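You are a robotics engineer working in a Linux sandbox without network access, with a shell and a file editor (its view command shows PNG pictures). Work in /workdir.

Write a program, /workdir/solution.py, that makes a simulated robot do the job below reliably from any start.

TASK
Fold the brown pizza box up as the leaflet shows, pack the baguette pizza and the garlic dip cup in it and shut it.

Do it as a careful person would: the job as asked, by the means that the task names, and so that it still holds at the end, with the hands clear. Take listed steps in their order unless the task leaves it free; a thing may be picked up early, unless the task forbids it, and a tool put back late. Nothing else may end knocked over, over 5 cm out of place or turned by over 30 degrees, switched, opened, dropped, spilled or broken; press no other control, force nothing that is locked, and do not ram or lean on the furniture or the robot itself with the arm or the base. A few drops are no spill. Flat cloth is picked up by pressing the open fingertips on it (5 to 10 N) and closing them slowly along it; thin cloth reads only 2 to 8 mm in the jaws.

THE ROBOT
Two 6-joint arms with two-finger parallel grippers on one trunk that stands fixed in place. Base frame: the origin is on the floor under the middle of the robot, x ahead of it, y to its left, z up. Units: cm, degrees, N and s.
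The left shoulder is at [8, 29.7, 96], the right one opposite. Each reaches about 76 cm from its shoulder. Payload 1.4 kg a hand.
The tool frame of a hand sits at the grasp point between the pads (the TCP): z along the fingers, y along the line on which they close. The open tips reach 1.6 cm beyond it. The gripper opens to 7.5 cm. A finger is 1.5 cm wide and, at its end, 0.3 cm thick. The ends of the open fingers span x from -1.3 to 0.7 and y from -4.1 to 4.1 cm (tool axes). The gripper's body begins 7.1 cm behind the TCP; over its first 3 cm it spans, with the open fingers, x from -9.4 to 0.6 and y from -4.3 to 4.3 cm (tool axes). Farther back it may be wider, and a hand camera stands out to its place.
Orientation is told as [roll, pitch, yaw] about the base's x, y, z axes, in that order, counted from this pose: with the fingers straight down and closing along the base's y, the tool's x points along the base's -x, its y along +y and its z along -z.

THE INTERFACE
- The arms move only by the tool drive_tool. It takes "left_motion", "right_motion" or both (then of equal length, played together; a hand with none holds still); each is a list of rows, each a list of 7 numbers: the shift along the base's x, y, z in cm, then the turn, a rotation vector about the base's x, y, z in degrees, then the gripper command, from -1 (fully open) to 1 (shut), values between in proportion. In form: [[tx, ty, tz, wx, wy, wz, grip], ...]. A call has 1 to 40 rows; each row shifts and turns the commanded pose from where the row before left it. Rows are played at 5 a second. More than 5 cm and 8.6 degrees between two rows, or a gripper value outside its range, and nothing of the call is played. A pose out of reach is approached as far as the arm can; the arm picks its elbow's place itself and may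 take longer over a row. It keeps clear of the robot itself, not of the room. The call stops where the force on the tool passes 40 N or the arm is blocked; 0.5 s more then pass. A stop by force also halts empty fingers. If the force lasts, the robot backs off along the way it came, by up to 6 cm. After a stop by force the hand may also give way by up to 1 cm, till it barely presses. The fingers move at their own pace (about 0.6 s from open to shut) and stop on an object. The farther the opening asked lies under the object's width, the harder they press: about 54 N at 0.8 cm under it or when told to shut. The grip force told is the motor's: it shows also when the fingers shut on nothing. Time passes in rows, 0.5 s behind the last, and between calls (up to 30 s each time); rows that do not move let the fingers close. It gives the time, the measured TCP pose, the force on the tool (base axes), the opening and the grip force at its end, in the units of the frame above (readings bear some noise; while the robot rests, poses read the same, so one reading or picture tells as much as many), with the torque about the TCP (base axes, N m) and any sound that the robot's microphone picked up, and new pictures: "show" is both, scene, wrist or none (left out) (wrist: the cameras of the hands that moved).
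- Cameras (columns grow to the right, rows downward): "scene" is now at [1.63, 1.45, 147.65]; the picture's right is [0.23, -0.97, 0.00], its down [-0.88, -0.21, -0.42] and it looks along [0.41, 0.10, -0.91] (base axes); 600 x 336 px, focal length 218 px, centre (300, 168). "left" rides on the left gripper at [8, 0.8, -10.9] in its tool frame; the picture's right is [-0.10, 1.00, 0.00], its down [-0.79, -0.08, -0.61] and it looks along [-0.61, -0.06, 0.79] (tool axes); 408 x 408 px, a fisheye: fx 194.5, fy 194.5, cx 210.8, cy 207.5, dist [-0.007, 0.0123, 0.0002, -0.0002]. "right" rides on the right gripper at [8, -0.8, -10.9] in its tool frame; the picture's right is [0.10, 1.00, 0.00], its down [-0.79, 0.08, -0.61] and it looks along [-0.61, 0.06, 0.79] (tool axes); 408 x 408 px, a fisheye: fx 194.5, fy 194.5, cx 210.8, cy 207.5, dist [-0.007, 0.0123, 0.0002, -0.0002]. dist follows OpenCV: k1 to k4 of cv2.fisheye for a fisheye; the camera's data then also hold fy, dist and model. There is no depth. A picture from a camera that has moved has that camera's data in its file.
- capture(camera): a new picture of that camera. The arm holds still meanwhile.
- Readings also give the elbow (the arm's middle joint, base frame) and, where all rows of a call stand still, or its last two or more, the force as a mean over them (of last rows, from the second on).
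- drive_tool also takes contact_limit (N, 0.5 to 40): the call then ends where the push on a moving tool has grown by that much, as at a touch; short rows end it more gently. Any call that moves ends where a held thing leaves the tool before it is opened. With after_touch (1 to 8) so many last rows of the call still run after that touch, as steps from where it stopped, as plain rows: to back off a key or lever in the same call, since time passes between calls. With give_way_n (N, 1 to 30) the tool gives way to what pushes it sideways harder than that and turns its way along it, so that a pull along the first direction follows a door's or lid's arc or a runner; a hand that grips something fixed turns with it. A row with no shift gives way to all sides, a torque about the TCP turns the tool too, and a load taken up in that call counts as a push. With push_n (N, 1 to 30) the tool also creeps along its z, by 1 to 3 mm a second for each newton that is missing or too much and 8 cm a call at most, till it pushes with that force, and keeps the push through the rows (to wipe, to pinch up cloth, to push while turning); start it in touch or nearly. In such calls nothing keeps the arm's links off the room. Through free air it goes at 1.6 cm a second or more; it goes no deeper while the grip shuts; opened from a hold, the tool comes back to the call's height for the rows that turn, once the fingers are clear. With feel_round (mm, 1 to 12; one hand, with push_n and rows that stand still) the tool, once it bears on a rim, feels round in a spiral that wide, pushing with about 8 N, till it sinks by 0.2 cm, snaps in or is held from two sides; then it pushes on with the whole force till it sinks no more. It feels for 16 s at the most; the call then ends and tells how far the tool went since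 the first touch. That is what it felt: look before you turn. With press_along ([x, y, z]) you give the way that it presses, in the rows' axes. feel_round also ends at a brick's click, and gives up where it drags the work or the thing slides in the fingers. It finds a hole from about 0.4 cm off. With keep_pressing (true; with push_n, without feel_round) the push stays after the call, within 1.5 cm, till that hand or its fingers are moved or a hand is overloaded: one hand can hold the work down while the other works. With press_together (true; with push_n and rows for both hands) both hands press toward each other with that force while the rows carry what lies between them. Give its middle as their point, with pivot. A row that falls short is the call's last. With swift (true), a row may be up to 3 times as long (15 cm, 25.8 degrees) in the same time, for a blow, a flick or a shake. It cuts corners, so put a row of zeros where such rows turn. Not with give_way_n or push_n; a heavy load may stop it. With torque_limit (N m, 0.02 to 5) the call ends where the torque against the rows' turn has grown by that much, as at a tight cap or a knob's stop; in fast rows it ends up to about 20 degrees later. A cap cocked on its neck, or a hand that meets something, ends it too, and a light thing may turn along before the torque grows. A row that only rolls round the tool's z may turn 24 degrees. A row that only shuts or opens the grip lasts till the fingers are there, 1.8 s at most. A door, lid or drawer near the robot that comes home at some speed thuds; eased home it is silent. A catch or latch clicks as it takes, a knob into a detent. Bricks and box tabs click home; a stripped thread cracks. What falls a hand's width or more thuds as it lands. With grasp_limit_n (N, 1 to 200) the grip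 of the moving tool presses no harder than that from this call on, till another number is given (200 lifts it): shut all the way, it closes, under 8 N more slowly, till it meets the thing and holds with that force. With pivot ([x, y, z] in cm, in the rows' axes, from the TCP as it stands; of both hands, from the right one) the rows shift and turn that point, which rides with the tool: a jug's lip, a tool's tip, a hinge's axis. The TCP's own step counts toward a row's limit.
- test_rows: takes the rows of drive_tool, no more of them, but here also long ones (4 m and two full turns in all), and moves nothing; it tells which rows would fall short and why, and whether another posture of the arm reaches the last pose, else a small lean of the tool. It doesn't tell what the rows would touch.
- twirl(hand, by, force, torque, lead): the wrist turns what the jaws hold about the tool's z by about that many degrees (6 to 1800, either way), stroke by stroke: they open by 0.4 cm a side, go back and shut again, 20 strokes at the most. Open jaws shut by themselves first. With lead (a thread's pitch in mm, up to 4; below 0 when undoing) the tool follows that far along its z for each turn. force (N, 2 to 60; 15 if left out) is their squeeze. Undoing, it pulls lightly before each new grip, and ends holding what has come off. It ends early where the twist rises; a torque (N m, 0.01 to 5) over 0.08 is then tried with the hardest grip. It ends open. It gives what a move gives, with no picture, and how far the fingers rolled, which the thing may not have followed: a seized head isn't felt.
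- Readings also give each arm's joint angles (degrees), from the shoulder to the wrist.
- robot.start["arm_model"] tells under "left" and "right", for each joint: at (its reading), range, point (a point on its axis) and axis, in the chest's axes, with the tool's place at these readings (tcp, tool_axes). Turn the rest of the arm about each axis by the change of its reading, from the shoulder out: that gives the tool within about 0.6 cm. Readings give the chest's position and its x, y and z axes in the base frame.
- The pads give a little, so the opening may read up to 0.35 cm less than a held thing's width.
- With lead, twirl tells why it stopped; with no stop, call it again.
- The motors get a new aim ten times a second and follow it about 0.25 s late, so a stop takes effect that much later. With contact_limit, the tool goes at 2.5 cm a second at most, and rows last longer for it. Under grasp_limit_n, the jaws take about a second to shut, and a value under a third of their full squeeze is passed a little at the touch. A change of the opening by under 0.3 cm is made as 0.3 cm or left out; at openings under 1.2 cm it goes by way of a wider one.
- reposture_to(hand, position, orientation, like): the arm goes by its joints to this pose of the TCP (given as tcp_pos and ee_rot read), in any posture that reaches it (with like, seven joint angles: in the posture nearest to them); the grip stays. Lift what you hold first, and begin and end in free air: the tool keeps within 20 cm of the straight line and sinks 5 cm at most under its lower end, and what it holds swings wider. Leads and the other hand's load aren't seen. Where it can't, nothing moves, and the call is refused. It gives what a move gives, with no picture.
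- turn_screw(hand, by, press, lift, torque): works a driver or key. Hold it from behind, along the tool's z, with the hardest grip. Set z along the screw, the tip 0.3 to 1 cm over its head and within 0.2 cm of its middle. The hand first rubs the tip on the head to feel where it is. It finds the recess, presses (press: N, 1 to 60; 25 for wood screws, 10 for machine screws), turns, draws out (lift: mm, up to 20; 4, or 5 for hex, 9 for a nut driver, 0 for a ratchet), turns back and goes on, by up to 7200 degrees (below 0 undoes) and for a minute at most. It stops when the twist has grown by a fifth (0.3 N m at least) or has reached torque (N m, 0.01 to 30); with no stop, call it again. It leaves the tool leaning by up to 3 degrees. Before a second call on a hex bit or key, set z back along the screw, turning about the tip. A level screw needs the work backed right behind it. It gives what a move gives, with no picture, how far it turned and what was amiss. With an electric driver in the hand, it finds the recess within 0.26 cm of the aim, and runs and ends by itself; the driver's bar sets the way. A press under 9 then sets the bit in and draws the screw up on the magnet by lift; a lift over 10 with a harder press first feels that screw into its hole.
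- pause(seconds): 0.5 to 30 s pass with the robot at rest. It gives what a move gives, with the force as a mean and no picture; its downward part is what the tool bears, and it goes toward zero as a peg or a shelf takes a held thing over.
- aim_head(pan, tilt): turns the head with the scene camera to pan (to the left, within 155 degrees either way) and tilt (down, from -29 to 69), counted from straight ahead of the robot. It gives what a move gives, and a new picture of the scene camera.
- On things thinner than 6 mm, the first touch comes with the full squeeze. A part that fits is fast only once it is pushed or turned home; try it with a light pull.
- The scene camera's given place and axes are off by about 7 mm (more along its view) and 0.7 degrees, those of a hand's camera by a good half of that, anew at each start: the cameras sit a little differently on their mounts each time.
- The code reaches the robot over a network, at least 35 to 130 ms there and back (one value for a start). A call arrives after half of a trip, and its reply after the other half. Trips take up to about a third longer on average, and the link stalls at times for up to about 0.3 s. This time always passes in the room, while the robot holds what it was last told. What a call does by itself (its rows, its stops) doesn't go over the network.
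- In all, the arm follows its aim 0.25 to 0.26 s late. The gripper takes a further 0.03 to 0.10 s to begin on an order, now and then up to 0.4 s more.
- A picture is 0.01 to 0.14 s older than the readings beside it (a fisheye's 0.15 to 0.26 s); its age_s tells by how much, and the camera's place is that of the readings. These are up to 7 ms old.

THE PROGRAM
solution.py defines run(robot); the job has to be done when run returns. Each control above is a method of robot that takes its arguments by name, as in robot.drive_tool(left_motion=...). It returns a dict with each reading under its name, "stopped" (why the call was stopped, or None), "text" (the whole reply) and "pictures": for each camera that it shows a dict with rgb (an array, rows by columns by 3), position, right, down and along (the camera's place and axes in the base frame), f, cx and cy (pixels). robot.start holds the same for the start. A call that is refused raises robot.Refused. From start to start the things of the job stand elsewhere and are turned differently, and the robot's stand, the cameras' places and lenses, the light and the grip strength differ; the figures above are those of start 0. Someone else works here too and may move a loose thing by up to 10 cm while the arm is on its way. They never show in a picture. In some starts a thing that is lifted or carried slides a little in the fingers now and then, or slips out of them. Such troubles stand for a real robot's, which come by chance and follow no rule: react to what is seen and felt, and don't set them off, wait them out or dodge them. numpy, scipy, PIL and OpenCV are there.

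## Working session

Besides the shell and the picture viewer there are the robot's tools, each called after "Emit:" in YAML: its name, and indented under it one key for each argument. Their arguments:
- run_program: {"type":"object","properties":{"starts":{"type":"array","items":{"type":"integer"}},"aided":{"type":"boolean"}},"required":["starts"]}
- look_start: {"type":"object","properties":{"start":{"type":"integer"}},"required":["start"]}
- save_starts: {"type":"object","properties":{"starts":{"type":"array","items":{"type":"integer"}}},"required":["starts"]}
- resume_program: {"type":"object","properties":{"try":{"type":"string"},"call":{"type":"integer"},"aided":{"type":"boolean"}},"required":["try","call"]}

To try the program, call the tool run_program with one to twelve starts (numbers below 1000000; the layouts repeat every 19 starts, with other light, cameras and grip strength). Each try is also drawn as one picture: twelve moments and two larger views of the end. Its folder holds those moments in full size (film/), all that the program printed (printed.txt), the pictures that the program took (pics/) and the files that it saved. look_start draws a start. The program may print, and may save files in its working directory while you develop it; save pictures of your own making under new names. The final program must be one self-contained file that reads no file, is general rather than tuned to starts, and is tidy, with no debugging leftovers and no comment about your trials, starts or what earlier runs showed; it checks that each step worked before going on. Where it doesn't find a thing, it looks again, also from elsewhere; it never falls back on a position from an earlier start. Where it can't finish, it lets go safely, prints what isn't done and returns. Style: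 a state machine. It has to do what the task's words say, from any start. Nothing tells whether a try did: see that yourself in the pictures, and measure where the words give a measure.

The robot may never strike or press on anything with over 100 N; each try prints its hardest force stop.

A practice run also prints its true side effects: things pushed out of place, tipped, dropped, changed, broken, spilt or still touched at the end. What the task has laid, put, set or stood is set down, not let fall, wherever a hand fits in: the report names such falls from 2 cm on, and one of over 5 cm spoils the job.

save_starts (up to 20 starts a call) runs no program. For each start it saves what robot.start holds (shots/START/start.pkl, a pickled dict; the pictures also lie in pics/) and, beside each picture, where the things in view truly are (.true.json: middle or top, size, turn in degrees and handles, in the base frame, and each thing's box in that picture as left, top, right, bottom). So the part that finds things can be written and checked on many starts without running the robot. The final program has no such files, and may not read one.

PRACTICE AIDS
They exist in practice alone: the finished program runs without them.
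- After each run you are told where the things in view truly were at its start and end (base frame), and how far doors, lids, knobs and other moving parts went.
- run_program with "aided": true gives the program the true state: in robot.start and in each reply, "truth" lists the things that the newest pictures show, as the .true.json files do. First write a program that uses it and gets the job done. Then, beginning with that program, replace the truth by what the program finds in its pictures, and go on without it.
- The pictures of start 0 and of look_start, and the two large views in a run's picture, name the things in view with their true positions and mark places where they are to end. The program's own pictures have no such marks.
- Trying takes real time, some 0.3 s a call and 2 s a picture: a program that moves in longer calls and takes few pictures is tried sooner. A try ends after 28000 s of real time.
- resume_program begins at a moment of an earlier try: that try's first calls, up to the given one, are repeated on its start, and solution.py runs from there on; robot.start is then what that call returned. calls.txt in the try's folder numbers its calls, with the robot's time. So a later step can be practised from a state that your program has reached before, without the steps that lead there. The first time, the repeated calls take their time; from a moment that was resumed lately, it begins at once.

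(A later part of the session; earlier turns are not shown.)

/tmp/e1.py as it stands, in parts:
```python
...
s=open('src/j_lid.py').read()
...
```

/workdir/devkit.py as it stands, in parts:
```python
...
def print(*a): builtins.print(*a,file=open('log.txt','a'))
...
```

```bash
cd /workdir && awk '/=== raise_back/,/=== pack/' runs/100_start125/log.txt | sed 's/inner=[^ ]* //; s/top=[^ ]*//' | cut -c1-170 | head -190
```

```text
=== raise_back at #366 t=926 #366 
SLIDE 39.0 4.6 6.7 -> 39.0 9.0 14.0
  slide from 39.0 4.6 6.7 ('left', '0 4', '0.9 -0.5 0.0', '0.0 0.0 -1.0')
  #368 see l ok 0.9 -0.0 -0.3 -0.3  inner=93/99~0
  #371 box moved 0.2 3.4 3.0
  slid 39.2 8.4 10.8
STROKE #379 t953 from -0 end 30 0.0 0.0 1.0 1.0 inset 1.02 z 0.02 skew -0.8
  felt 1.71
  -> #382 
STROKE #389 t970 from 1 end 30 3.0 0.0 1.0 1.0 inset 1.02 z 0.08 skew -0.7
  felt 1.43
  -> #392 
STROKE #399 t987 from 2 end 30 0.0 0.0 1.0 1.0 inset 0.92 z 0.09 skew -0.7
  felt 1.63
  -> #402 
STROKE #409 t1005 from 2 end 30 0.0 0.0 1.0 1.0 inset 0.86 z 0.08 skew -0.6
  felt 1.59
  -> #412 flap=4
STROKE #419 t1022 from 4 end 30 3.0 0.0 1.0 1.0 inset 0.77 z 0.10 skew -0.5
  felt 1.44
  -> #422 
STROKE #429 t1039 from 5 end 33 3.0 0.0 1.0 1.0 inset 2.25 z 0.05 skew -0.3
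  felt 2.80
  -> #432 flap=7
STROKE #439 t1057 from 6 end 41 0.0 0.0 1.0 1.0 inset 2.26 z -0.03 skew 0.0
  felt 2.89
  -> #442 flap=10
PLAN LidLift 42.0 5.0 10.0 {'end': 80, 'roll': -28, 'flip': 1, 'flap': 10.0, 'opened': -0.0}
SLIDE 38.3 9.8 10.3 -> 42.0 5.0 10.0
  slide from 38.3 9.8 10.3 ('left', '0 4', '0.9 -0.5 0.0', '0.0 0.0 -1.0')
  #450 box moved 3.0 -3.8 1.0
  slid 41.6 5.9 11.5
PLAN LidLift 47.0 5.0 18.0 {'end': 80, 'roll': -28, 'flip': 1, 'flap': 9.0, 'opened': -0.0}
SLIDE 41.6 5.9 11.5 -> 47.0 5.0 18.0
  slide from 41.6 5.9 11.5 ('left', '0 4', '0.9 -0.5 0.0', '0.0 0.0 -1.0')
  #458 box moved 4.4 -1.1 6.0
  slid 46.0 4.8 17.4
PLAN LidLift 46.0 4.8 17.4 {'end': 80, 'roll': -28, 'flip': 1, 'flap': 9.0, 'opened': 0.0}
   L #467 0 -0 10 0 0 yaw 17.0 tip 0.4 36.7 7.6 z 0.5 -0.7 -0.5 y 0.0 0.6 -0.8 w 2.08 0.0 F 1 0 0
   L #469 0 -0 10 0 0 yaw 17.0 tip 0.3 36.2 2.4 z 0.5 -0.7 -0.5 y 0.0 0.6 -0.8 w 2.08 0.1 F -1 1 1
   L #470 3 3 12 0 0 yaw 17.0 tip 0.3 33.2 1.0 z 0.5 -0.8 -0.4 y 0.0 0.5 -0.9 w 2.08 0.5 F -0 -0 -0
   L #471 3 4 27 0 0 yaw 17.0 tip 0.2 33.1 0.9 z 0.5 -0.8 -0.4 y 0.0 0.5 -0.9 w 0.24 22.7 F 0 2 0
   L #472 66 12 12 0 0 yaw 17.0 tip 0.2 33.2 0.7 z 0.5 -0.9 -0.2 y 0.0 0.2 -1.0 w 0.24 23.3 F -1 1 -1
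   L #473 24 -0 12 0 0 yaw 17.0 tip 0.2 33.2 0.6 z 0.5 -0.9 -0.2 y 0.0 0.2 -1.0 w 0.24 23.0 F -3 -1 1
   L #474 24 -1 12 0 0 yaw 17.0 tip -1.7 36.3 1.4 z 0.5 -0.9 -0.2 y -0.0 0.2 -1.0 w 4.04 0.1 F -0 -2 0
  #477 see l ok 0.9 -0.0 -0.2 0.1 lid=3/-1~1 flap=8/12~3  inner=93/99~0
PLAN LidPush 46.0 4.6 17.1 {'end': 130, 'flip': 1, 'first': 24.0}
  #480 see r ok 1.0 0.1 -0.2 0.2 flap=8/12~3  inner=93/99~0
   L #483 24 -1 12 0 0 yaw 17.0 tip 0.1 34.7 -1.9 z 0.3 -0.9 -0.2 y 0.0 0.2 -1.0 w 0.0 0.1 F -1 0 0
  #484 see l ok 1.0 0.1 -0.2 0.2 lid=3/-1~1  inner=93/99~0
   L #486 91 38 12 0 0 yaw 17.0 tip 0.3 28.3 -0.1 z 0.0 -0.3 1.0 y 0.0 -1.0 -0.3 w 0.0 0.1 F -0 0 0
   L #487 43 18 12 0 0 yaw 17.0 tip 0.2 31.8 -6.0 z 0.2 -0.9 0.4 y 0.0 -0.4 -0.9 w 0.0 0.0 F -1 0 -1
  #490 see r ok 1.0 0.3 -0.2 0.2  inner=93/99~0
=== fold_lid at #490 t=1199 #490 
PLAN WingTurn 46.1 4.8 17.2 {'flip': 1, 'bend': 1.0, 'first': 1.0, 'end': 105, 'carry': 0, 'slants': [-18, 5], 'way_in': [7, 0], 'opened': 61.0}
   L #496 43 18 12 0 0 yaw 17.0 tip 11.2 35.5 0.0 z 0.3 -1.0 0.0 y 0.0 -0.0 -1.0 w 6.04 0.1 F 1 1 -0
   L #498 43 18 12 0 0 yaw 17.0 tip 11.4 28.9 0.6 z 0.3 -1.0 0.0 y 0.0 -0.0 -1.0 w 6.04 0.0 F 0 -1 1
   L #499 43 18 12 0 0 yaw 17.0 tip 11.0 28.2 0.1 z 0.3 -1.0 0.0 y 0.0 -0.0 -1.0 w 6.04 0.0 F -0 0 -0
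   L #500 43 18 12 1 0 yaw 17.0 tip 11.0 28.1 0.1 z 0.3 -1.0 0.0 y 0.0 0.0 -1.0 w 0.24 33.0 F -2 0 -0
   L #502 36 30 2 105 0 yaw 17.0 tip 8.0 28.1 2.2 z 0.0 -1.0 0.1 y 1.0 0.0 0.3 w 0.24 34.0 F 1 -0 2
   L #503 41 15 8 61 0 yaw 17.0 tip 9.6 28.1 2.1 z 0.1 -1.0 0.1 y 0.9 0.1 -0.5 w 0.32 33.0 F 1 3 2
   L #504 40 15 8 61 0 yaw 17.0 tip 9.8 27.7 3.1 z 0.1 -1.0 0.1 y 0.9 0.1 -0.5 w 5.96 0.2 F 0 -0 -0
   L #505 40 15 8 61 0 yaw 17.0 tip 9.6 34.3 4.1 z 0.1 -1.0 0.1 y 0.9 0.0 -0.5 w 5.96 0.1 F -1 0 0
  #508 see l ok 1.0 0.2 -0.2 0.0 lid=19/15~1 wing+=49/61~30 flap=13/8~7  inner=93/99~0
  #511 see l ok 1.1 0.2 -0.2 -0.2 flap=13/8~7  inner=93/99~0
  #513 see l ok 1.1 0.2 -0.2 -0.3 wing+=64/61~1 flap=11/8~1  inner=93/99~0
PLAN WingTurn 46.2 4.7 16.7 {'flip': -1, 'bend': 64.0, 'first': 106.0, 'end': 154, 'carry': 0, 'slants': [0, 22], 'way_in': [7, 0], 'opened': 55.0}
  #516 see r ok 1.1 0.2 -0.2 -0.2 flap=11/8~1  inner=93/99~0
   L #519 40 15 8 61 0 yaw 17.0 tip 9.6 34.8 3.3 z 0.2 -0.7 -0.6 y -1.0 0.0 -0.3 w 5.96 0.0 F 1 0 0
   L #521 40 15 8 61 0 yaw 17.0 tip 8.9 27.6 2.7 z 0.2 -0.7 -0.6 y -1.0 0.0 -0.3 w 5.96 0.1 F 1 -1 -1
   L #522 40 15 8 61 0 yaw 17.0 tip 8.8 27.7 2.6 z 0.2 -0.7 -0.6 y -1.0 0.0 -0.3 w 5.96 0.2 F 1 -0 0
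   L #523 38 15 8 61 0 yaw 17.0 tip 8.9 27.8 3.3 z 0.2 -0.7 -0.7 y -1.0 0.0 -0.3 w 0.0 11.2 F -0 -0 0
   L #525 38 15 8 61 0 yaw 17.0 tip 7.0 27.8 1.6 z 0.8 -0.4 -0.4 y -0.4 0.0 -0.9 w 0.0 10.6 F 1 -0 -1
   L #526 38 15 8 61 0 yaw 17.0 tip 7.8 27.9 3.7 z 0.2 -0.7 -0.7 y -1.0 0.0 -0.3 w 0.0 10.5 F -2 -0 -1
   L #527 38 15 8 61 0 yaw 17.0 tip 8.0 27.9 3.7 z 0.2 -0.7 -0.7 y -1.0 0.0 -0.3 w 5.96 0.0 F 0 0 -1
   L #528 38 15 8 61 0 yaw 17.0 tip 8.5 34.5 3.9 z 0.2 -0.7 -0.7 y -1.0 0.0 -0.3 w 5.96 0.2 F -1 -0 -1
  #532 see l ok 1.0 0.1 -0.2 0.1  inner=93/99~0
PLAN WingTurn 46.1 4.7 16.8 {'flip': -1, 'bend': 62.0, 'first': 104.0, 'end': 154, 'carry': 0, 'slants': [0, 22], 'way_in': [7, 0], 'opened': 53.0}
   L #540 38 15 8 61 0 yaw 17.0 tip 9.7 34.7 3.3 z 0.2 -0.7 -0.6 y -1.0 0.0 -0.2 w 5.96 0.1 F 1 1 1
   L #542 38 15 8 61 0 yaw 17.0 tip 9.1 27.5 2.8 z 0.2 -0.7 -0.7 y -1.0 0.0 -0.2 w 5.96 0.1 F 1 0 -0
   L #543 38 15 8 61 0 yaw 17.0 tip 8.8 27.8 2.7 z 0.2 -0.7 -0.7 y -1.0 0.0 -0.2 w 5.96 0.1 F 1 0 -0
   L #544 36 15 8 76 0 yaw 17.0 tip 9.2 27.9 3.7 z 0.2 -0.7 -0.7 y -1.0 0.0 -0.3 w 0.16 34.9 F 2 -1 -0
  #545 ! stopped in row 8 (left hand): the held thing left the tool; the commanded pose is now the measured one
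   L #545 34 14 8 61 0 yaw 17.0 tip 7.4 27.7 3.9 z 0.4 -0.6 -0.7 y -0.8 0.1 -0.6 w 0.0 41.6 F -0 0 -0
   L #547 34 14 8 61 0 yaw 17.0 tip 7.4 27.7 3.8 z 0.4 -0.6 -0.7 y -0.8 0.0 -0.5 w 6.0 0.0 F 0 -1 0
   L #548 34 14 8 61 0 yaw 17.0 tip 8.1 34.2 5.0 z 0.2 -0.7 -0.7 y -1.0 0.0 -0.2 w 6.0 0.0 F -0 -0 -1
PLAN WingTurn 46.2 4.7 17.0 {'flip': -1, 'bend': 61.0, 'first': 103.0, 'end': 154, 'carry': 0, 'slants': [0, 22], 'way_in': [7, 0], 'opened': 49.0}
   L #558 34 14 8 61 0 yaw 17.0 tip 9.3 34.6 3.5 z 0.1 -0.7 -0.7 y -1.0 0.0 -0.2 w 6.0 0.1 F 4 1 0
   L #560 34 14 8 61 0 yaw 17.0 tip 8.8 27.4 2.6 z 0.1 -0.7 -0.7 y -1.0 0.0 -0.2 w 6.0 0.0 F 1 -0 -0
   L #561 34 14 8 61 0 yaw 17.0 tip 8.8 27.6 2.6 z 0.1 -0.7 -0.7 y -1.0 0.0 -0.2 w 6.0 0.1 F 0 -1 0
   L #562 30 16 8 90 0 yaw 17.0 tip 8.5 27.8 3.5 z 0.1 -0.7 -0.7 y -1.0 0.0 -0.2 w 0.28 32.7 F -0 -1 0
   L #564 25 21 8 122 0 yaw 17.0 tip 6.6 27.7 2.7 z 0.8 -0.4 -0.4 y -0.5 0.0 -0.9 w 0.36 33.7 F -0 -0 1
   L #565 35 8 8 98 0 yaw 17.0 tip 8.1 27.8 3.5 z 0.2 -0.6 -0.7 y -1.0 0.0 -0.2 w 0.24 30.4 F -0 0 0
   L #566 34 12 8 71 0 yaw 17.0 tip 8.1 27.8 3.6 z 0.2 -0.7 -0.7 y -1.0 0.0 -0.2 w 6.04 0.0 F -1 -0 -0
   L #567 34 12 8 71 0 yaw 17.0 tip 8.5 34.6 3.9 z 0.1 -0.7 -0.7 y -1.0 0.0 -0.2 w 6.04 0.1 F -0 -0 -1
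PLAN WingTurn 46.1 4.7 16.8 {'flip': -1, 'bend': 71.0, 'first': 101.0, 'end': 154, 'carry': 0, 'slants': [0, 22], 'way_in': [7, 0], 'opened': 47.0}
   L #576 34 12 8 71 0 yaw 17.0 tip 9.2 34.4 3.3 z 0.1 -0.7 -0.7 y -1.0 0.0 -0.2 w 6.0 0.1 F -0 -0 0
   L #578 34 12 8 71 0 yaw 17.0 tip 8.8 27.6 2.7 z 0.1 -0.7 -0.7 y -1.0 0.0 -0.2 w 6.0 0.1 F 1 -0 -0
   L #579 30 12 8 71 0 yaw 17.0 tip 8.6 27.4 3.8 z 0.1 -0.7 -0.7 y -1.0 0.0 -0.2 w 0.0 7.2 F 0 0 -0
   L #581 30 12 8 71 0 yaw 17.0 tip 6.9 27.6 2.2 z 0.8 -0.4 -0.4 y -0.4 0.1 -0.9 w 0.0 6.5 F 2 0 -1
   L #582 30 12 8 71 0 yaw 17.0 tip 8.0 27.5 4.3 z 0.1 -0.7 -0.7 y -1.0 0.0 -0.2 w 0.0 7.8 F 1 -0 1
   L #583 30 12 8 71 0 yaw 17.0 tip 8.0 27.5 4.3 z 0.1 -0.7 -0.7 y -1.0 0.0 -0.2 w 6.0 0.0 F -0 -1 0
   L #584 30 12 8 71 0 yaw 17.0 tip 8.4 34.2 4.6 z 0.1 -0.7 -0.7 y -1.0 0.0 -0.2 w 6.0 0.0 F 0 -0 -0
PLAN WingTurn 46.2 4.6 16.9 {'flip': -1, 'bend': 71.0, 'first': 101.0, 'end': 154, 'carry': 0, 'slants': [22, 22], 'way_in': [7, 0], 'opened': 43.0}
   L #593 30 12 8 71 0 yaw 17.0 tip 9.3 34.4 2.6 z 0.2 -0.4 -0.9 y -1.0 0.0 -0.2 w 6.04 0.0 F 0 0 0
   L #595 30 12 8 71 0 yaw 17.0 tip 8.8 27.5 1.6 z 0.2 -0.4 -0.9 y -1.0 0.0 -0.2 w 6.04 0.1 F 0 0 -0
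   L #596 28 12 8 100 0 yaw 16.0 tip 8.7 27.5 2.1 z 0.2 -0.4 -0.9 y -1.0 0.0 -0.2 w 0.24 33.7 F 1 -0 0
   L #598 32 9 2 152 0 yaw 16.0 tip 6.9 27.7 0.9 z 0.8 -0.4 -0.4 y -0.5 0.0 -0.9 w 0.24 33.3 F 2 -1 -0
   L #599 32 9 8 102 0 yaw 16.0 tip 8.4 27.7 2.0 z 0.2 -0.4 -0.9 y -1.0 0.0 -0.2 w 0.24 33.0 F 2 1 -0
   L #600 32 13 8 90 0 yaw 16.0 tip 8.4 27.8 1.2 z 0.2 -0.5 -0.9 y -1.0 -0.0 -0.2 w 6.0 0.1 F 0 0 -0
   L #601 30 12 8 90 0 yaw 16.0 tip 8.5 34.5 1.5 z 0.2 -0.4 -0.9 y -1.0 0.0 -0.2 w 6.0 0.1 F 1 0 -0
fold_lid: the wing+ does not stay bent
  #609 find True 0.8 0.3 -0.2 0.1 
=== fold_lid at #609 t=1512 #609 
=== fold_lid at #609 t=1512 #609 
PLAN WingTurn 46.0 5.0 17.1 {'flip': -1, 'bend': -0.0, 'first': 30.0, 'end': 105, 'carry': -15, 'slants': [-18, 5], 'way_in': [7, 0], 'opened': 43.0}
   L #615 30 12 8 90 0 yaw 17.0 tip -11.2 35.0 0.5 z 0.4 -0.9 -0.2 y -0.5 -0.0 -0.9 w 6.0 0.0 F -0 0 1
   L #617 30 12 8 90 0 yaw 17.0 tip -10.8 27.9 0.7 z 0.4 -0.9 -0.2 y -0.5 -0.0 -0.9 w 6.0 0.0 F -0 -0 -0
   L #618 29 13 8 90 27 yaw 17.0 tip -10.6 27.9 1.3 z 0.4 -0.9 -0.2 y -0.5 0.0 -0.9 w 0.24 32.9 F -1 -0 0
   L #620 6 28 4 90 104 yaw 17.0 tip -7.9 27.8 2.4 z -0.2 -0.8 -0.6 y -1.0 0.0 0.3 w 0.24 33.3 F -2 0 2
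   L #621 32 6 7 90 62 yaw 16.0 tip -9.3 27.9 2.2 z 0.2 -0.8 -0.5 y -0.9 0.0 -0.5 w 0.24 33.7 F 0 -1 -4
   L #622 16 12 7 90 60 yaw 16.0 tip -9.7 27.0 6.6 z 0.2 -0.8 -0.6 y -0.9 0.1 -0.5 w 6.0 0.1 F 0 0 0
   L #623 16 12 7 90 60 yaw 16.0 tip -9.8 33.6 8.5 z 0.2 -0.8 -0.6 y -0.9 0.1 -0.5 w 6.0 0.0 F 0 -0 -1
PLAN WingTurn 46.1 5.2 16.9 {'flip': 1, 'bend': 60.0, 'first': 60.0, 'end': 154, 'carry': 0, 'slants': [22, 22], 'way_in': [1, 5], 'opened': 28.0}
   L #633 16 12 7 90 60 yaw 16.0 tip -12.2 28.9 6.8 z 0.2 -0.9 -0.3 y 0.9 -0.0 0.5 w 6.0 0.1 F 1 -0 0
   L #635 16 12 7 90 60 yaw 16.0 tip -9.7 28.0 2.1 z 0.2 -0.9 -0.3 y 0.9 0.0 0.5 w 6.0 0.0 F -0 -1 0
   L #636 16 12 7 90 60 yaw 16.0 tip -9.7 28.0 2.2 z 0.2 -0.9 -0.3 y 0.9 0.0 0.5 w 0.24 33.7 F -1 -0 -0
   L #638 15 13 -8 90 151 yaw 16.0 tip -6.6 28.0 1.3 z -0.3 -0.9 -0.2 y 0.5 0.0 -0.9 w 0.24 33.4 F -3 0 0
   L #639 16 12 -2 90 90 yaw 16.0 tip -8.5 27.9 2.4 z 0.0 -0.9 -0.4 y 1.0 0.0 0.0 w 0.24 33.8 F 0 -0 -1
   L #640 16 12 -2 90 89 yaw 16.0 tip -8.6 27.9 2.4 z 0.0 -0.9 -0.4 y 1.0 -0.0 0.0 w 6.0 0.2 F 0 0 0
   L #641 16 12 -2 90 89 yaw 16.0 tip -8.7 28.9 7.5 z 0.0 -0.9 -0.4 y 1.0 -0.0 0.0 w 6.0 0.1 F 0 1 -2
=== fold_lid at #644 t=1619 #644 
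PLAN FlapTurn 46.1 5.1 16.5 {'end': 122, 'roll': -15, 'flip': 1, 'flap': -5.0, 'opened': 28.0}
   L #652 16 12 -2 90 89 yaw 16.0 tip -1.5 38.7 1.0 z 0.3 -1.0 -0.1 y 0.0 0.1 -1.0 w 5.0 0.1 F 0 0 1
   L #654 16 12 -2 90 89 yaw 16.0 tip 0.1 33.2 0.2 z 0.3 -1.0 -0.1 y 0.0 0.1 -1.0 w 5.0 0.0 F 0 1 0
   L #655 15 13 7 90 89 yaw 16.0 tip 0.1 33.1 0.4 z 0.3 -1.0 -0.1 y 0.0 0.1 -1.0 w 0.24 33.5 F 1 1 0
   L #657 15 18 120 90 89 yaw 16.0 tip 0.1 31.3 -0.1 z 0.3 0.4 -0.9 y -0.0 0.9 0.5 w 0.24 32.9 F -1 0 0
   L #658 15 16 65 90 89 yaw 16.0 tip 0.2 32.4 0.1 z 0.3 -0.5 -0.9 y -0.0 0.9 -0.5 w 0.24 33.0 F 2 -0 1
   L #659 15 16 65 90 89 yaw 16.0 tip 0.2 32.4 0.2 z 0.3 -0.5 -0.9 y 0.0 0.9 -0.5 w 5.0 0.0 F 2 -0 0
   L #660 12 16 65 90 89 yaw 16.0 tip -1.7 34.7 6.5 z 0.3 -0.4 -0.9 y 0.0 0.9 -0.4 w 5.0 0.2 F 0 1 -1
  #663 see l ok 0.9 0.4 -0.2 0.4 back=16/12~1 lid=10/16~1 flap=71/65~3  inner=93/99~0
  #665 see l ok 1.0 0.3 -0.2 0.4 back=16/12~1 lid=11/16~1 flap=68/65~1  inner=93/99~0
=== fold_lid at #665 t=1665 #665 
SLIDE 46.2 5.1 16.4 -> 39.0 5.0 10.0
  slide from 46.2 5.1 16.4 ('left', '0 4', '0.9 -0.5 0.0', '0.0 0.0 -1.0')
  #673 box moved -6.1 -0.2 -6.0
  #675 see s ok 0.9 0.3 -0.2 0.4 back=16/12~1  inner=93/99~0
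  #676 see l ok 0.9 0.3 -0.2 0.2  inner=93/99~0
  slid 40.0 4.9 10.2
=== pack at #676 t=1691 #676 lid=14
```

```bash
cd /workdir && awk '/=== raise_sides/,/=== fold_ears/' runs/100_start120/log.txt | grep -v "see [lrs] ok" | cut -c1-150 | head -80; grep -n "#660\|#661\|#662" runs/100_start120/log.txt | cut -c1-250
```

```text
=== raise_sides at #70 t=168 #70 
STROKE #75 t178 from -0 end 30 0.0 0.0 1.0 1.0 inset 0.81 z 0.10 skew -0.1
  felt 0.91
  -> #78 side+=10
STROKE #85 t199 from 8 end 60 0.0 0.0 1.0 1.0 inset 2.05 z 0.07 skew -0.0
  felt 2.04
  -> #88 side+=24
STROKE #95 t222 from 23 end 110 0.0 0.0 1.0 1.0 inset 2.98 z -0.00 skew 0.0
  felt 2.61
  -> #98 side+=47
STROKE #105 t242 from 46 end 132 0.0 0.0 1.0 1.0 inset 3.74 z 0.06 skew 0.0
  -> #108 side+=68
STROKE #115 t263 from 65 end 152 0.0 0.0 1.0 1.0 inset 4.93 z 0.12 skew 0.0
  -> #118 side+=83 bear+=-3 fear+=-3
STROKE #125 t292 from 82 end 160 0.0 0.0 1.0 1.0 inset 5.42 z 0.04 skew 0.0
  -> #128 side+=88 bear+=-10 fear+=-10
STROKE #135 t321 from -0 end 30 0.0 0.0 -1.0 1.0 inset 1.16 z -0.03 skew -0.9
  felt 1.92
  -> #138 
STROKE #146 t346 from 4 end 30 0.0 0.0 -1.0 1.0 inset 0.94 z 0.05 skew -0.6
  felt 1.75
  -> #149 
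STROKE #156 t369 from 5 end 60 3.5 0.0 -1.0 0.9 inset 2.33 z 0.10 skew -0.9
  felt 3.20
  -> #159 
STROKE #166 t389 from 4 end 30 -3.5 0.0 -1.0 1.0 inset 1.10 z 0.14 skew -1.1
  felt 1.53
  -> #169 
STROKE #176 t411 from 6 end 60 -3.5 0.0 1.0 1.0 inset 2.16 z 0.20 skew -0.4
  felt 2.59
  -> #179 
STROKE #186 t436 from 4 end 30 -3.5 0.0 -1.0 1.0 inset 0.92 z 0.19 skew -0.9
  felt 1.32
  -> #189 
STROKE #196 t457 from 5 end 60 3.5 0.0 -1.0 0.9 inset 2.27 z 0.14 skew -0.9
  felt 3.09
  -> #199 
STROKE #206 t477 from 3 end 30 0.0 0.0 -1.0 1.0 inset 0.97 z 0.15 skew -0.8
  felt 1.50
  -> #209 
STROKE #216 t501 from 5 end 60 -3.5 0.0 1.0 1.0 inset 2.22 z 0.19 skew -0.7
  felt 2.48
  -> #219 side-=3
STROKE #226 t525 from 4 end 30 -3.5 0.0 -1.0 1.0 inset 0.83 z 0.18 skew -1.1
  felt 1.17
  -> #229 side-=5
STROKE #236 t547 from 8 end 60 3.5 15.0 -1.0 1.0 inset 2.24 z 0.30 skew -1.5
  felt 2.75
  -> #239 side-=17
STROKE #246 t570 from 16 end 60 3.5 15.0 -1.0 1.0 inset 2.51 z 0.31 skew 0.0
  felt 2.20
  -> #249 side-=28
STROKE #256 t593 from 27 end 110 3.5 15.0 -1.0 1.0 inset 3.06 z 0.31 skew 0.0
  felt 3.04
  -> #259 side-=57
STROKE #266 t617 from 58 end 132 0.0 15.0 -1.0 1.0 inset 4.36 z 0.31 skew 0.0
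  -> #269 side-=71
raise_sides: the side- does not stay bent
  #274 find True 0.9 -0.1 -0.2 0.0 
=== raise_sides at #274 t=639 #274 
STROKE #279 t650 from 72 end 152 0.0 15.0 -1.0 1.0 inset 5.52 z 0.24 skew 0.0
  -> #282 side-=84 bear-=-9 fear-=-9
=== fold_ears at #284 t=671 #284 
273:  #660 food baguette  39.6 12.8 72.0 true 38.5 12.5 75.6 71.0 0.0
274:  #661 ! right hand out of reach, approached as far as the arm can: row 2 (row 2: the arm can't take that pose from thi
```

```bash
cd /workdir && cat > W <<'EOF'
#!/usr/bin/env python3
# per-start summary of the lid work
import sys,glob,re
for d in sorted(glob.glob(f'runs/{sys.argv[1]}_*'),key=lambda s:int(s.split('start')[1])):
    L=open(d+'/log.txt').read().split('\n'); print('---',d[5:]); cur=None; on=False
    def flush():
        if cur and cur[1]:
            rows=cur[1]; k=cur[2]
            g=next((r for r in rows if r['w']<.5 and r['sq']>3),rows[-1])
            print(f"  {cur[0]:62s} grip z {g['tip'][2]:.1f} w {g['w']:.2f} | max {max(r['a'][k] for r in rows):.0f} rest {rows[-1]['a'][k]:.0f} | lid {rows[0]['a'][0]:.0f}+{rows[0]['a'][1]:.0f} > {rows[-1]['a'][0]:.0f}+{rows[-1]['a'][1]:.0f} flap {rows[-1]['a'][2]:.0f}")
    for l in L:
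        if l.startswith('=== raise_back'): on=True
        if l.startswith('=== pack'): on=False
        if on and l.startswith('SLIDE'): flush(); cur=None; print('  ',l)
        if on and re.match(r'[a-z_]+: ',l): flush(); cur=None; print('  ',l)
        if l.startswith('PLAN'):
            flush(); p=l.split(' ',5); D=eval(p[5]); cur=None
            if p[1]=='WingTurn':
                side=D['flip']*(1 if D['end']<120 else -1)
                cur=[f"wing{'+' if side>0 else '-'} {D['bend']:.0f} lag {D['first']-D['bend']:.0f} end {D['end']:.0f} c{D['carry']} s{D['slants']} in{D['way_in'][0]}",[],3 if side>0 else 4]
            elif p[1]=='FlapTurn': cur=[f"flap {D['flap']:.0f} end {D['end']:.0f} roll {D['roll']}",[],2]
            else: cur=[p[1]+' '+' '.join(p[2:5]),[],0]
        m=re.match(r'   L #\d+ (.*) yaw \S+ tip (\S+ \S+ \S+) z .* w (\S+) (\S+) F',l)
        if m and cur: cur[1].append(dict(a=[float(x) for x in m[1].split()],tip=[float(x) for x in m[2].split()],w=float(m[3]),sq=float(m[4])))
    flush()
EOF
chmod +x W; ./W 100
```

```text
--- 100_start119
   SLIDE 38.9 13.9 -4.6 -> 42.0 11.0 6.0
  LidLift 41.5 12.0 4.1                                          grip z 0.9 w 0.24 | max 64 rest 24 | lid 0+-0 > 24+-0 flap 14
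  LidPush 41.7 11.8 4.0                                          grip z -1.5 w 0.00 | max 91 rest 43 | lid 23+-1 > 43+18 flap 14
  wing+ 0 lag 0 end 105 c0 s[-18, 5] in1                         grip z 0.0 w 0.22 | max 104 rest 60 | lid 43+18 > 43+13 flap 10
  wing+ 64 lag 30 end 154 c0 s[22, 22] in7                       grip z 2.7 w 0.22 | max 149 rest 88 | lid 43+13 > 42+13 flap 10
  wing- 0 lag 0 end 105 c0 s[-18, 5] in7                         grip z 0.1 w 0.22 | max 104 rest 60 | lid 42+13 > 42+9 flap 7
  wing- 60 lag 0 end 154 c0 s[35, 14] in1                        grip z 2.0 w 0.22 | max 150 rest 89 | lid 42+9 > 38+9 flap 0
  flap -5 end 122 roll -38                                       grip z 0.1 w 0.22 | max 122 rest 65 | lid 38+9 > 37+10 flap 65
--- 100_start120
   SLIDE 39.9 15.2 3.6 -> 42.0 11.0 6.0
  LidLift 41.9 12.0 7.3                                          grip z 0.9 w 0.25 | max 66 rest 24 | lid 0+-0 > 24+-1 flap 14
  LidPush 41.7 12.0 7.2                                          grip z -6.1 w 0.00 | max 91 rest 43 | lid 24+-1 > 43+18 flap 14
  wing+ 0 lag 0 end 105 c0 s[-18, 5] in1                         grip z -0.1 w 0.22 | max 104 rest 60 | lid 43+18 > 43+13 flap 11
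  wing+ 60 lag 42 end 154 c0 s[22, 22] in7                       grip z 2.7 w 0.22 | max 150 rest 88 | lid 43+13 > 41+14 flap 11
  wing- -0 lag 0 end 105 c0 s[-26, 5] in7                        grip z -0.0 w 0.22 | max 105 rest 61 | lid 41+14 > 42+11 flap -3
  wing- 61 lag 0 end 154 c0 s[35, 14] in1                        grip z 1.8 w 0.22 | max 151 rest 89 | lid 42+11 > 38+12 flap -3
  flap -6 end 122 roll -38                                       grip z 0.2 w 0.22 | max 121 rest 66 | lid 38+12 > 37+12 flap 66
--- 100_start121
   SLIDE 39.5 16.4 1.9 -> 42.0 11.0 6.0
  LidLift 41.5 12.8 7.6                                          grip z 1.0 w 0.24 | max 59 rest 18 | lid 0+-0 > 18+5 flap 15
  LidPush 41.4 12.6 7.5                                          grip z -2.2 w 0.00 | max 91 rest 43 | lid 18+5 > 43+18 flap 15
  wing+ 0 lag 0 end 105 c0 s[-18, 20] in1                        grip z -0.1 w 0.22 | max 105 rest 61 | lid 43+18 > 43+14 flap 14
  wing+ 65 lag 42 end 154 c0 s[22, 22] in7                       grip z 2.8 w 0.24 | max 149 rest 88 | lid 43+14 > 41+14 flap 14
  wing- -0 lag 0 end 105 c0 s[-26, 5] in7                        grip z 0.1 w 0.24 | max 105 rest 61 | lid 41+14 > 42+11 flap -3
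  wing- 61 lag 0 end 154 c0 s[35, 14] in1                        grip z 1.9 w 0.22 | max 151 rest 89 | lid 42+11 > 37+6 flap -3
  flap -9 end 122 roll -38                                       grip z -0.1 w 0.24 | max 120 rest 65 | lid 37+6 > 36+7 flap 65
--- 100_start122
   SLIDE 39.7 14.1 4.2 -> 42.0 11.0 6.0
   SLIDE 41.4 12.3 8.2 -> 44.0 7.0 14.0
  LidLift 44.0 7.3 14.4                                          grip z 1.0 w 0.24 | max 60 rest 19 | lid 0+-0 > 19+5 flap 12
  LidPush 44.0 7.2 14.1                                          grip z -1.8 w 0.00 | max 91 rest 43 | lid 19+5 > 43+18 flap 12
  wing+ 0 lag 0 end 105 c0 s[-18, 5] in7                         grip z 0.1 w 0.23 | max 105 rest 61 | lid 43+18 > 40+17 flap 10
  wing+ 64 lag 42 end 154 c0 s[22, 22] in7                       grip z 2.7 w 0.24 | max 150 rest 89 | lid 40+17 > 42+13 flap 10
  wing- 0 lag 15 end 105 c-15 s[-18, 5] in7                      grip z 0.6 w 0.24 | max 105 rest 61 | lid 42+13 > 32+12 flap 6
  wing- 60 lag 0 end 154 c0 s[22, 14] in1                        grip z 2.1 w 0.22 | max 150 rest 89 | lid 32+12 > 30+17 flap -2
  flap -2 end 122 roll -38                                       grip z 0.2 w 0.23 | max 121 rest 64 | lid 30+17 > 28+16 flap 64
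   SLIDE 44.3 7.5 12.0 -> 43.0 9.0 10.0
--- 100_start123
   SLIDE 38.6 13.5 -0.7 -> 42.0 11.0 6.0
   SLIDE 41.1 12.2 5.7 -> 41.0 9.0 2.0
  LidLift 41.4 9.6 3.1                                           grip z 1.0 w 0.25 | max 44 rest 12 | lid 0+-0 > 12+12 flap 13
  LidPush 41.3 9.6 3.1                                           grip z -2.0 w 0.00 | max 91 rest 43 | lid 12+12 > 43+18 flap 13
  wing+ 1 lag 0 end 105 c0 s[-26, 5] in1                         grip z 0.1 w 0.22 | max 104 rest 60 | lid 43+18 > 41+18 flap 9
  wing+ 59 lag 42 end 154 c0 s[22, 22] in7                       grip z 2.6 w 0.22 | max 150 rest 89 | lid 41+18 > 41+15 flap 9
  wing- 0 lag 0 end 105 c0 s[-18, 5] in7                         grip z 0.1 w 0.22 | max 104 rest 60 | lid 41+15 > 43+12 flap 7
  wing- 60 lag 0 end 154 c0 s[35, 14] in1                        grip z 1.9 w 0.22 | max 150 rest 89 | lid 42+12 > 39+9 flap 1
  flap -5 end 122 roll -38                                       grip z 0.1 w 0.22 | max 120 rest 65 | lid 39+9 > 37+9 flap 65
--- 100_start124
   SLIDE 40.4 15.5 3.9 -> 42.0 11.0 6.0
   SLIDE 41.5 12.7 6.5 -> 41.0 5.0 10.0
  LidLift 41.1 6.0 9.5                                           grip z 0.9 w 0.24 | max 48 rest 13 | lid 0+-0 > 13+12 flap 10
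  LidPush 41.1 6.2 9.3                                           grip z 1.1 w 0.00 | max 7 rest 6 | lid 7+11 > 6+11 flap 16
  LidPush 41.1 5.2 9.7                                           grip z 1.5 w 0.00 | max 4 rest 4 | lid 2+11 > 4+8 flap 11
   raise_back: cannot see how the back stands
   SLIDE 41.8 4.5 8.2 -> 42.0 11.0 6.0
  LidPush 42.1 10.6 6.6                                          grip z -1.9 w 0.24 | max 21 rest 4 | lid 6+8 > 4+45 flap -12
  wing+ 0 lag 0 end 105 c0 s[-18, 20] in1                        grip z 0.2 w 0.21 | max 104 rest 60 | lid 5+50 > 6+46 flap -25
  wing+ 60 lag 30 end 154 c0 s[0, 22] in1                        grip z 3.1 w 0.21 | max 150 rest 89 | lid 6+46 > 6+33 flap -25
  wing- 0 lag 15 end 105 c0 s[-26, 5] in7                        grip z 0.9 w 0.24 | max 105 rest 61 | lid 6+34 > 8+32 flap -25
  wing- 60 lag 15 end 154 c0 s[35, 14] in1                       grip z 2.3 w 0.21 | max 152 rest 89 | lid 8+32 > 3+46 flap -25
  flap -21 end 122 roll -38                                      grip z 0.0 w 0.24 | max 121 rest 66 | lid 3+46 > 3+47 flap 66
--- 100_start125
   SLIDE 39.0 4.6 6.7 -> 39.0 9.0 14.0
   SLIDE 38.3 9.8 10.3 -> 42.0 5.0 10.0
   SLIDE 41.6 5.9 11.5 -> 47.0 5.0 18.0
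  LidLift 46.0 4.8 17.4                                          grip z 0.9 w 0.24 | max 66 rest 24 | lid 0+-0 > 24+-1 flap 12
  LidPush 46.0 4.6 17.1                                          grip z -6.0 w 0.00 | max 91 rest 43 | lid 24+-1 > 43+18 flap 12
  wing+ 1 lag 0 end 105 c0 s[-18, 5] in7                         grip z 0.1 w 0.24 | max 105 rest 61 | lid 43+18 > 40+15 flap 8
  wing+ 64 lag 42 end 154 c0 s[0, 22] in7                        grip z 3.3 w 0.00 | max 61 rest 61 | lid 40+15 > 38+15 flap 8
  wing+ 62 lag 42 end 154 c0 s[0, 22] in7                        grip z 3.7 w 0.16 | max 76 rest 61 | lid 38+15 > 34+14 flap 8
  wing+ 61 lag 42 end 154 c0 s[0, 22] in7                        grip z 3.5 w 0.28 | max 122 rest 71 | lid 34+14 > 34+12 flap 8
  wing+ 71 lag 30 end 154 c0 s[0, 22] in7                        grip z 3.8 w 0.00 | max 71 rest 71 | lid 34+12 > 30+12 flap 8
  wing+ 71 lag 30 end 154 c0 s[22, 22] in7                       grip z 2.1 w 0.24 | max 152 rest 90 | lid 30+12 > 30+12 flap 8
   fold_lid: the wing+ does not stay bent
  wing- -0 lag 30 end 105 c-15 s[-18, 5] in7                     grip z 1.3 w 0.24 | max 104 rest 60 | lid 30+12 > 16+12 flap 7
  wing- 60 lag 0 end 154 c0 s[22, 22] in1                        grip z 2.2 w 0.24 | max 151 rest 89 | lid 16+12 > 16+12 flap -2
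  flap -5 end 122 roll -15                                       grip z 0.4 w 0.24 | max 120 rest 65 | lid 16+12 > 12+16 flap 65
   SLIDE 46.2 5.1 16.4 -> 39.0 5.0 10.0
--- 100_start126
   SLIDE 45.6 13.7 0.4 -> 44.0 11.0 2.0
  LidLift 44.0 12.7 2.7                                          grip z 1.0 w 0.24 | max 64 rest 23 | lid 0+-0 > 23+-1 flap 15
  LidPush 44.1 12.2 2.5                                          grip z -1.8 w 0.00 | max 91 rest 43 | lid 23+-1 > 43+18 flap 15
  wing+ 0 lag 0 end 105 c15 s[-26, 5] in1                        grip z -0.0 w 0.22 | max 105 rest 61 | lid 43+18 > 43+13 flap 2
  wing+ 61 lag 42 end 154 c0 s[22, 22] in7                       grip z 2.3 w 0.24 | max 152 rest 90 | lid 43+13 > 43+12 flap 2
  wing- -0 lag 0 end 105 c0 s[-18, 5] in7                        grip z 0.1 w 0.22 | max 104 rest 60 | lid 42+13 > 42+12 flap 2
  wing- 60 lag 0 end 154 c0 s[35, 14] in1                        grip z 2.0 w 0.22 | max 150 rest 89 | lid 42+13 > 37+15 flap -2
  flap -5 end 122 roll -38                                       grip z 0.3 w 0.22 | max 121 rest 65 | lid 37+15 > 36+16 flap 65
--- 100_start127
   SLIDE 40.3 13.3 0.0 -> 42.0 11.0 6.0
   SLIDE 41.6 12.1 6.0 -> 43.0 9.0 10.0
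  LidLift 43.0 9.4 10.6                                          grip z 0.9 w 0.24 | max 54 rest 16 | lid 0+-0 > 16+8 flap 13
  LidPush 43.0 9.4 10.1                                          grip z 0.8 w 0.22 | max 14 rest 6 | lid 12+5 > 6+41 flap -12
  wing+ 0 lag 0 end 105 c0 s[-18, 5] in1                         grip z 0.4 w 0.22 | max 105 rest 61 | lid 5+49 > 3+48 flap -26
  wing+ 58 lag 30 end 154 c0 s[0, 22] in1                        grip z 3.1 w 0.22 | max 152 rest 90 | lid 3+48 > 8+34 flap -26
  wing- -0 lag 15 end 105 c0 s[-26, 5] in7                       grip z 0.8 w 0.22 | max 105 rest 61 | lid 8+34 > 8+33 flap -26
  wing- 61 lag 0 end 154 c0 s[35, 14] in1                        grip z 1.9 w 0.22 | max 151 rest 89 | lid 8+33 > 3+45 flap -26
  flap -29 end 122 roll -28                                      grip z -0.4 w 0.22 | max 122 rest 66 | lid 3+44 > 3+44 flap 66
--- 100_start128
   SLIDE 40.0 13.0 1.9 -> 42.0 11.0 6.0
   SLIDE 41.4 12.1 7.4 -> 43.0 7.0 10.0
  LidLift 43.0 7.8 11.7                                          grip z 1.0 w 0.25 | max 51 rest 14 | lid 0+-0 > 14+10 flap 15
  LidPush 43.0 7.8 10.9                                          grip z 0.9 w 0.22 | max 10 rest 4 | lid 10+7 > 4+42 flap -11
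  wing+ 0 lag 0 end 105 c0 s[-18, 5] in7                         grip z 0.3 w 0.22 | max 104 rest 61 | lid 4+50 > 3+50 flap -24
  wing+ 60 lag 30 end 154 c0 s[0, 22] in7                        grip z 3.2 w 0.22 | max 151 rest 90 | lid 3+50 > 8+40 flap -24
  wing- -0 lag 0 end 105 c0 s[-26, 5] in7                        grip z 0.2 w 0.22 | max 105 rest 61 | lid 8+40 > 9+40 flap -24
  wing- 60 lag 0 end 154 c0 s[22, 22] in1                        grip z 2.1 w 0.22 | max 152 rest 89 | lid 9+40 > 7+42 flap -24
  flap -27 end 122 roll -28                                      grip z 0.0 w 0.22 | max 120 rest 64 | lid 7+42 > 4+48 flap 64
--- 100_start129
   SLIDE 38.4 19.1 13.2 -> 42.0 11.0 6.0
  LidLift 41.6 12.5 8.6                                          grip z 1.1 w 0.26 | max 47 rest 13 | lid 0+-0 > 13+11 flap 12
  LidPush 41.9 12.2 8.2                                          grip z -0.6 w 0.00 | max 10 rest 10 | lid 10+10 > 10+10 flap 13
  LidPush 42.3 12.1 8.9                                          grip z -6.4 w 0.00 | max 91 rest 43 | lid 11+10 > 43+18 flap 13
  wing+ 0 lag 0 end 105 c0 s[-18, 5] in1                         grip z 0.0 w 0.22 | max 104 rest 60 | lid 43+18 > 42+16 flap 9
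  wing+ 65 lag 42 end 154 c0 s[22, 22] in7                       grip z 2.8 w 0.22 | max 149 rest 88 | lid 42+16 > 42+14 flap 9
  wing- 0 lag 0 end 105 c0 s[-18, 5] in7                         grip z 0.0 w 0.22 | max 105 rest 61 | lid 42+14 > 42+13 flap 4
  wing- 61 lag 0 end 154 c0 s[22, 14] in1                        grip z 1.9 w 0.22 | max 150 rest 89 | lid 42+13 > 40+16 flap -2
  flap -3 end 122 roll -38                                       grip z 0.1 w 0.22 | max 120 rest 65 | lid 40+16 > 39+18 flap 65
--- 100_start130
   SLIDE 38.6 19.3 2.7 -> 42.0 13.0 6.0
   SLIDE 41.6 14.8 7.4 -> 41.0 13.0 2.0
  LidLift 41.4 13.6 5.3                                          grip z 2.2 w 0.26 | max 64 rest 23 | lid 0+-0 > 23+-1 flap 17
  LidPush 41.4 13.5 5.0                                          grip z 1.0 w 0.26 | max 22 rest 12 | lid 18+-2 > 12+36 flap -12
  wing+ 0 lag 0 end 105 c15 s[-26, 5] in1                        grip z 0.5 w 0.20 | max 104 rest 60 | lid 8+45 > 5+44 flap -26
  wing+ 61 lag 42 end 154 c0 s[22, 22] in7                       grip z 2.7 w 0.23 | max 151 rest 89 | lid 5+44 > 8+43 flap -26
  wing- 0 lag 0 end 105 c0 s[-26, 5] in7                         grip z 0.2 w 0.23 | max 105 rest 61 | lid 8+43 > 10+43 flap -26
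  wing- 60 lag 15 end 154 c0 s[22, 14] in1                       grip z 2.3 w 0.23 | max 151 rest 89 | lid 10+43 > 10+45 flap -26
  flap -12 end 122 roll -38                                      grip z 0.1 w 0.23 | max 122 rest 65 | lid 10+45 > 4+50 flap 65
```

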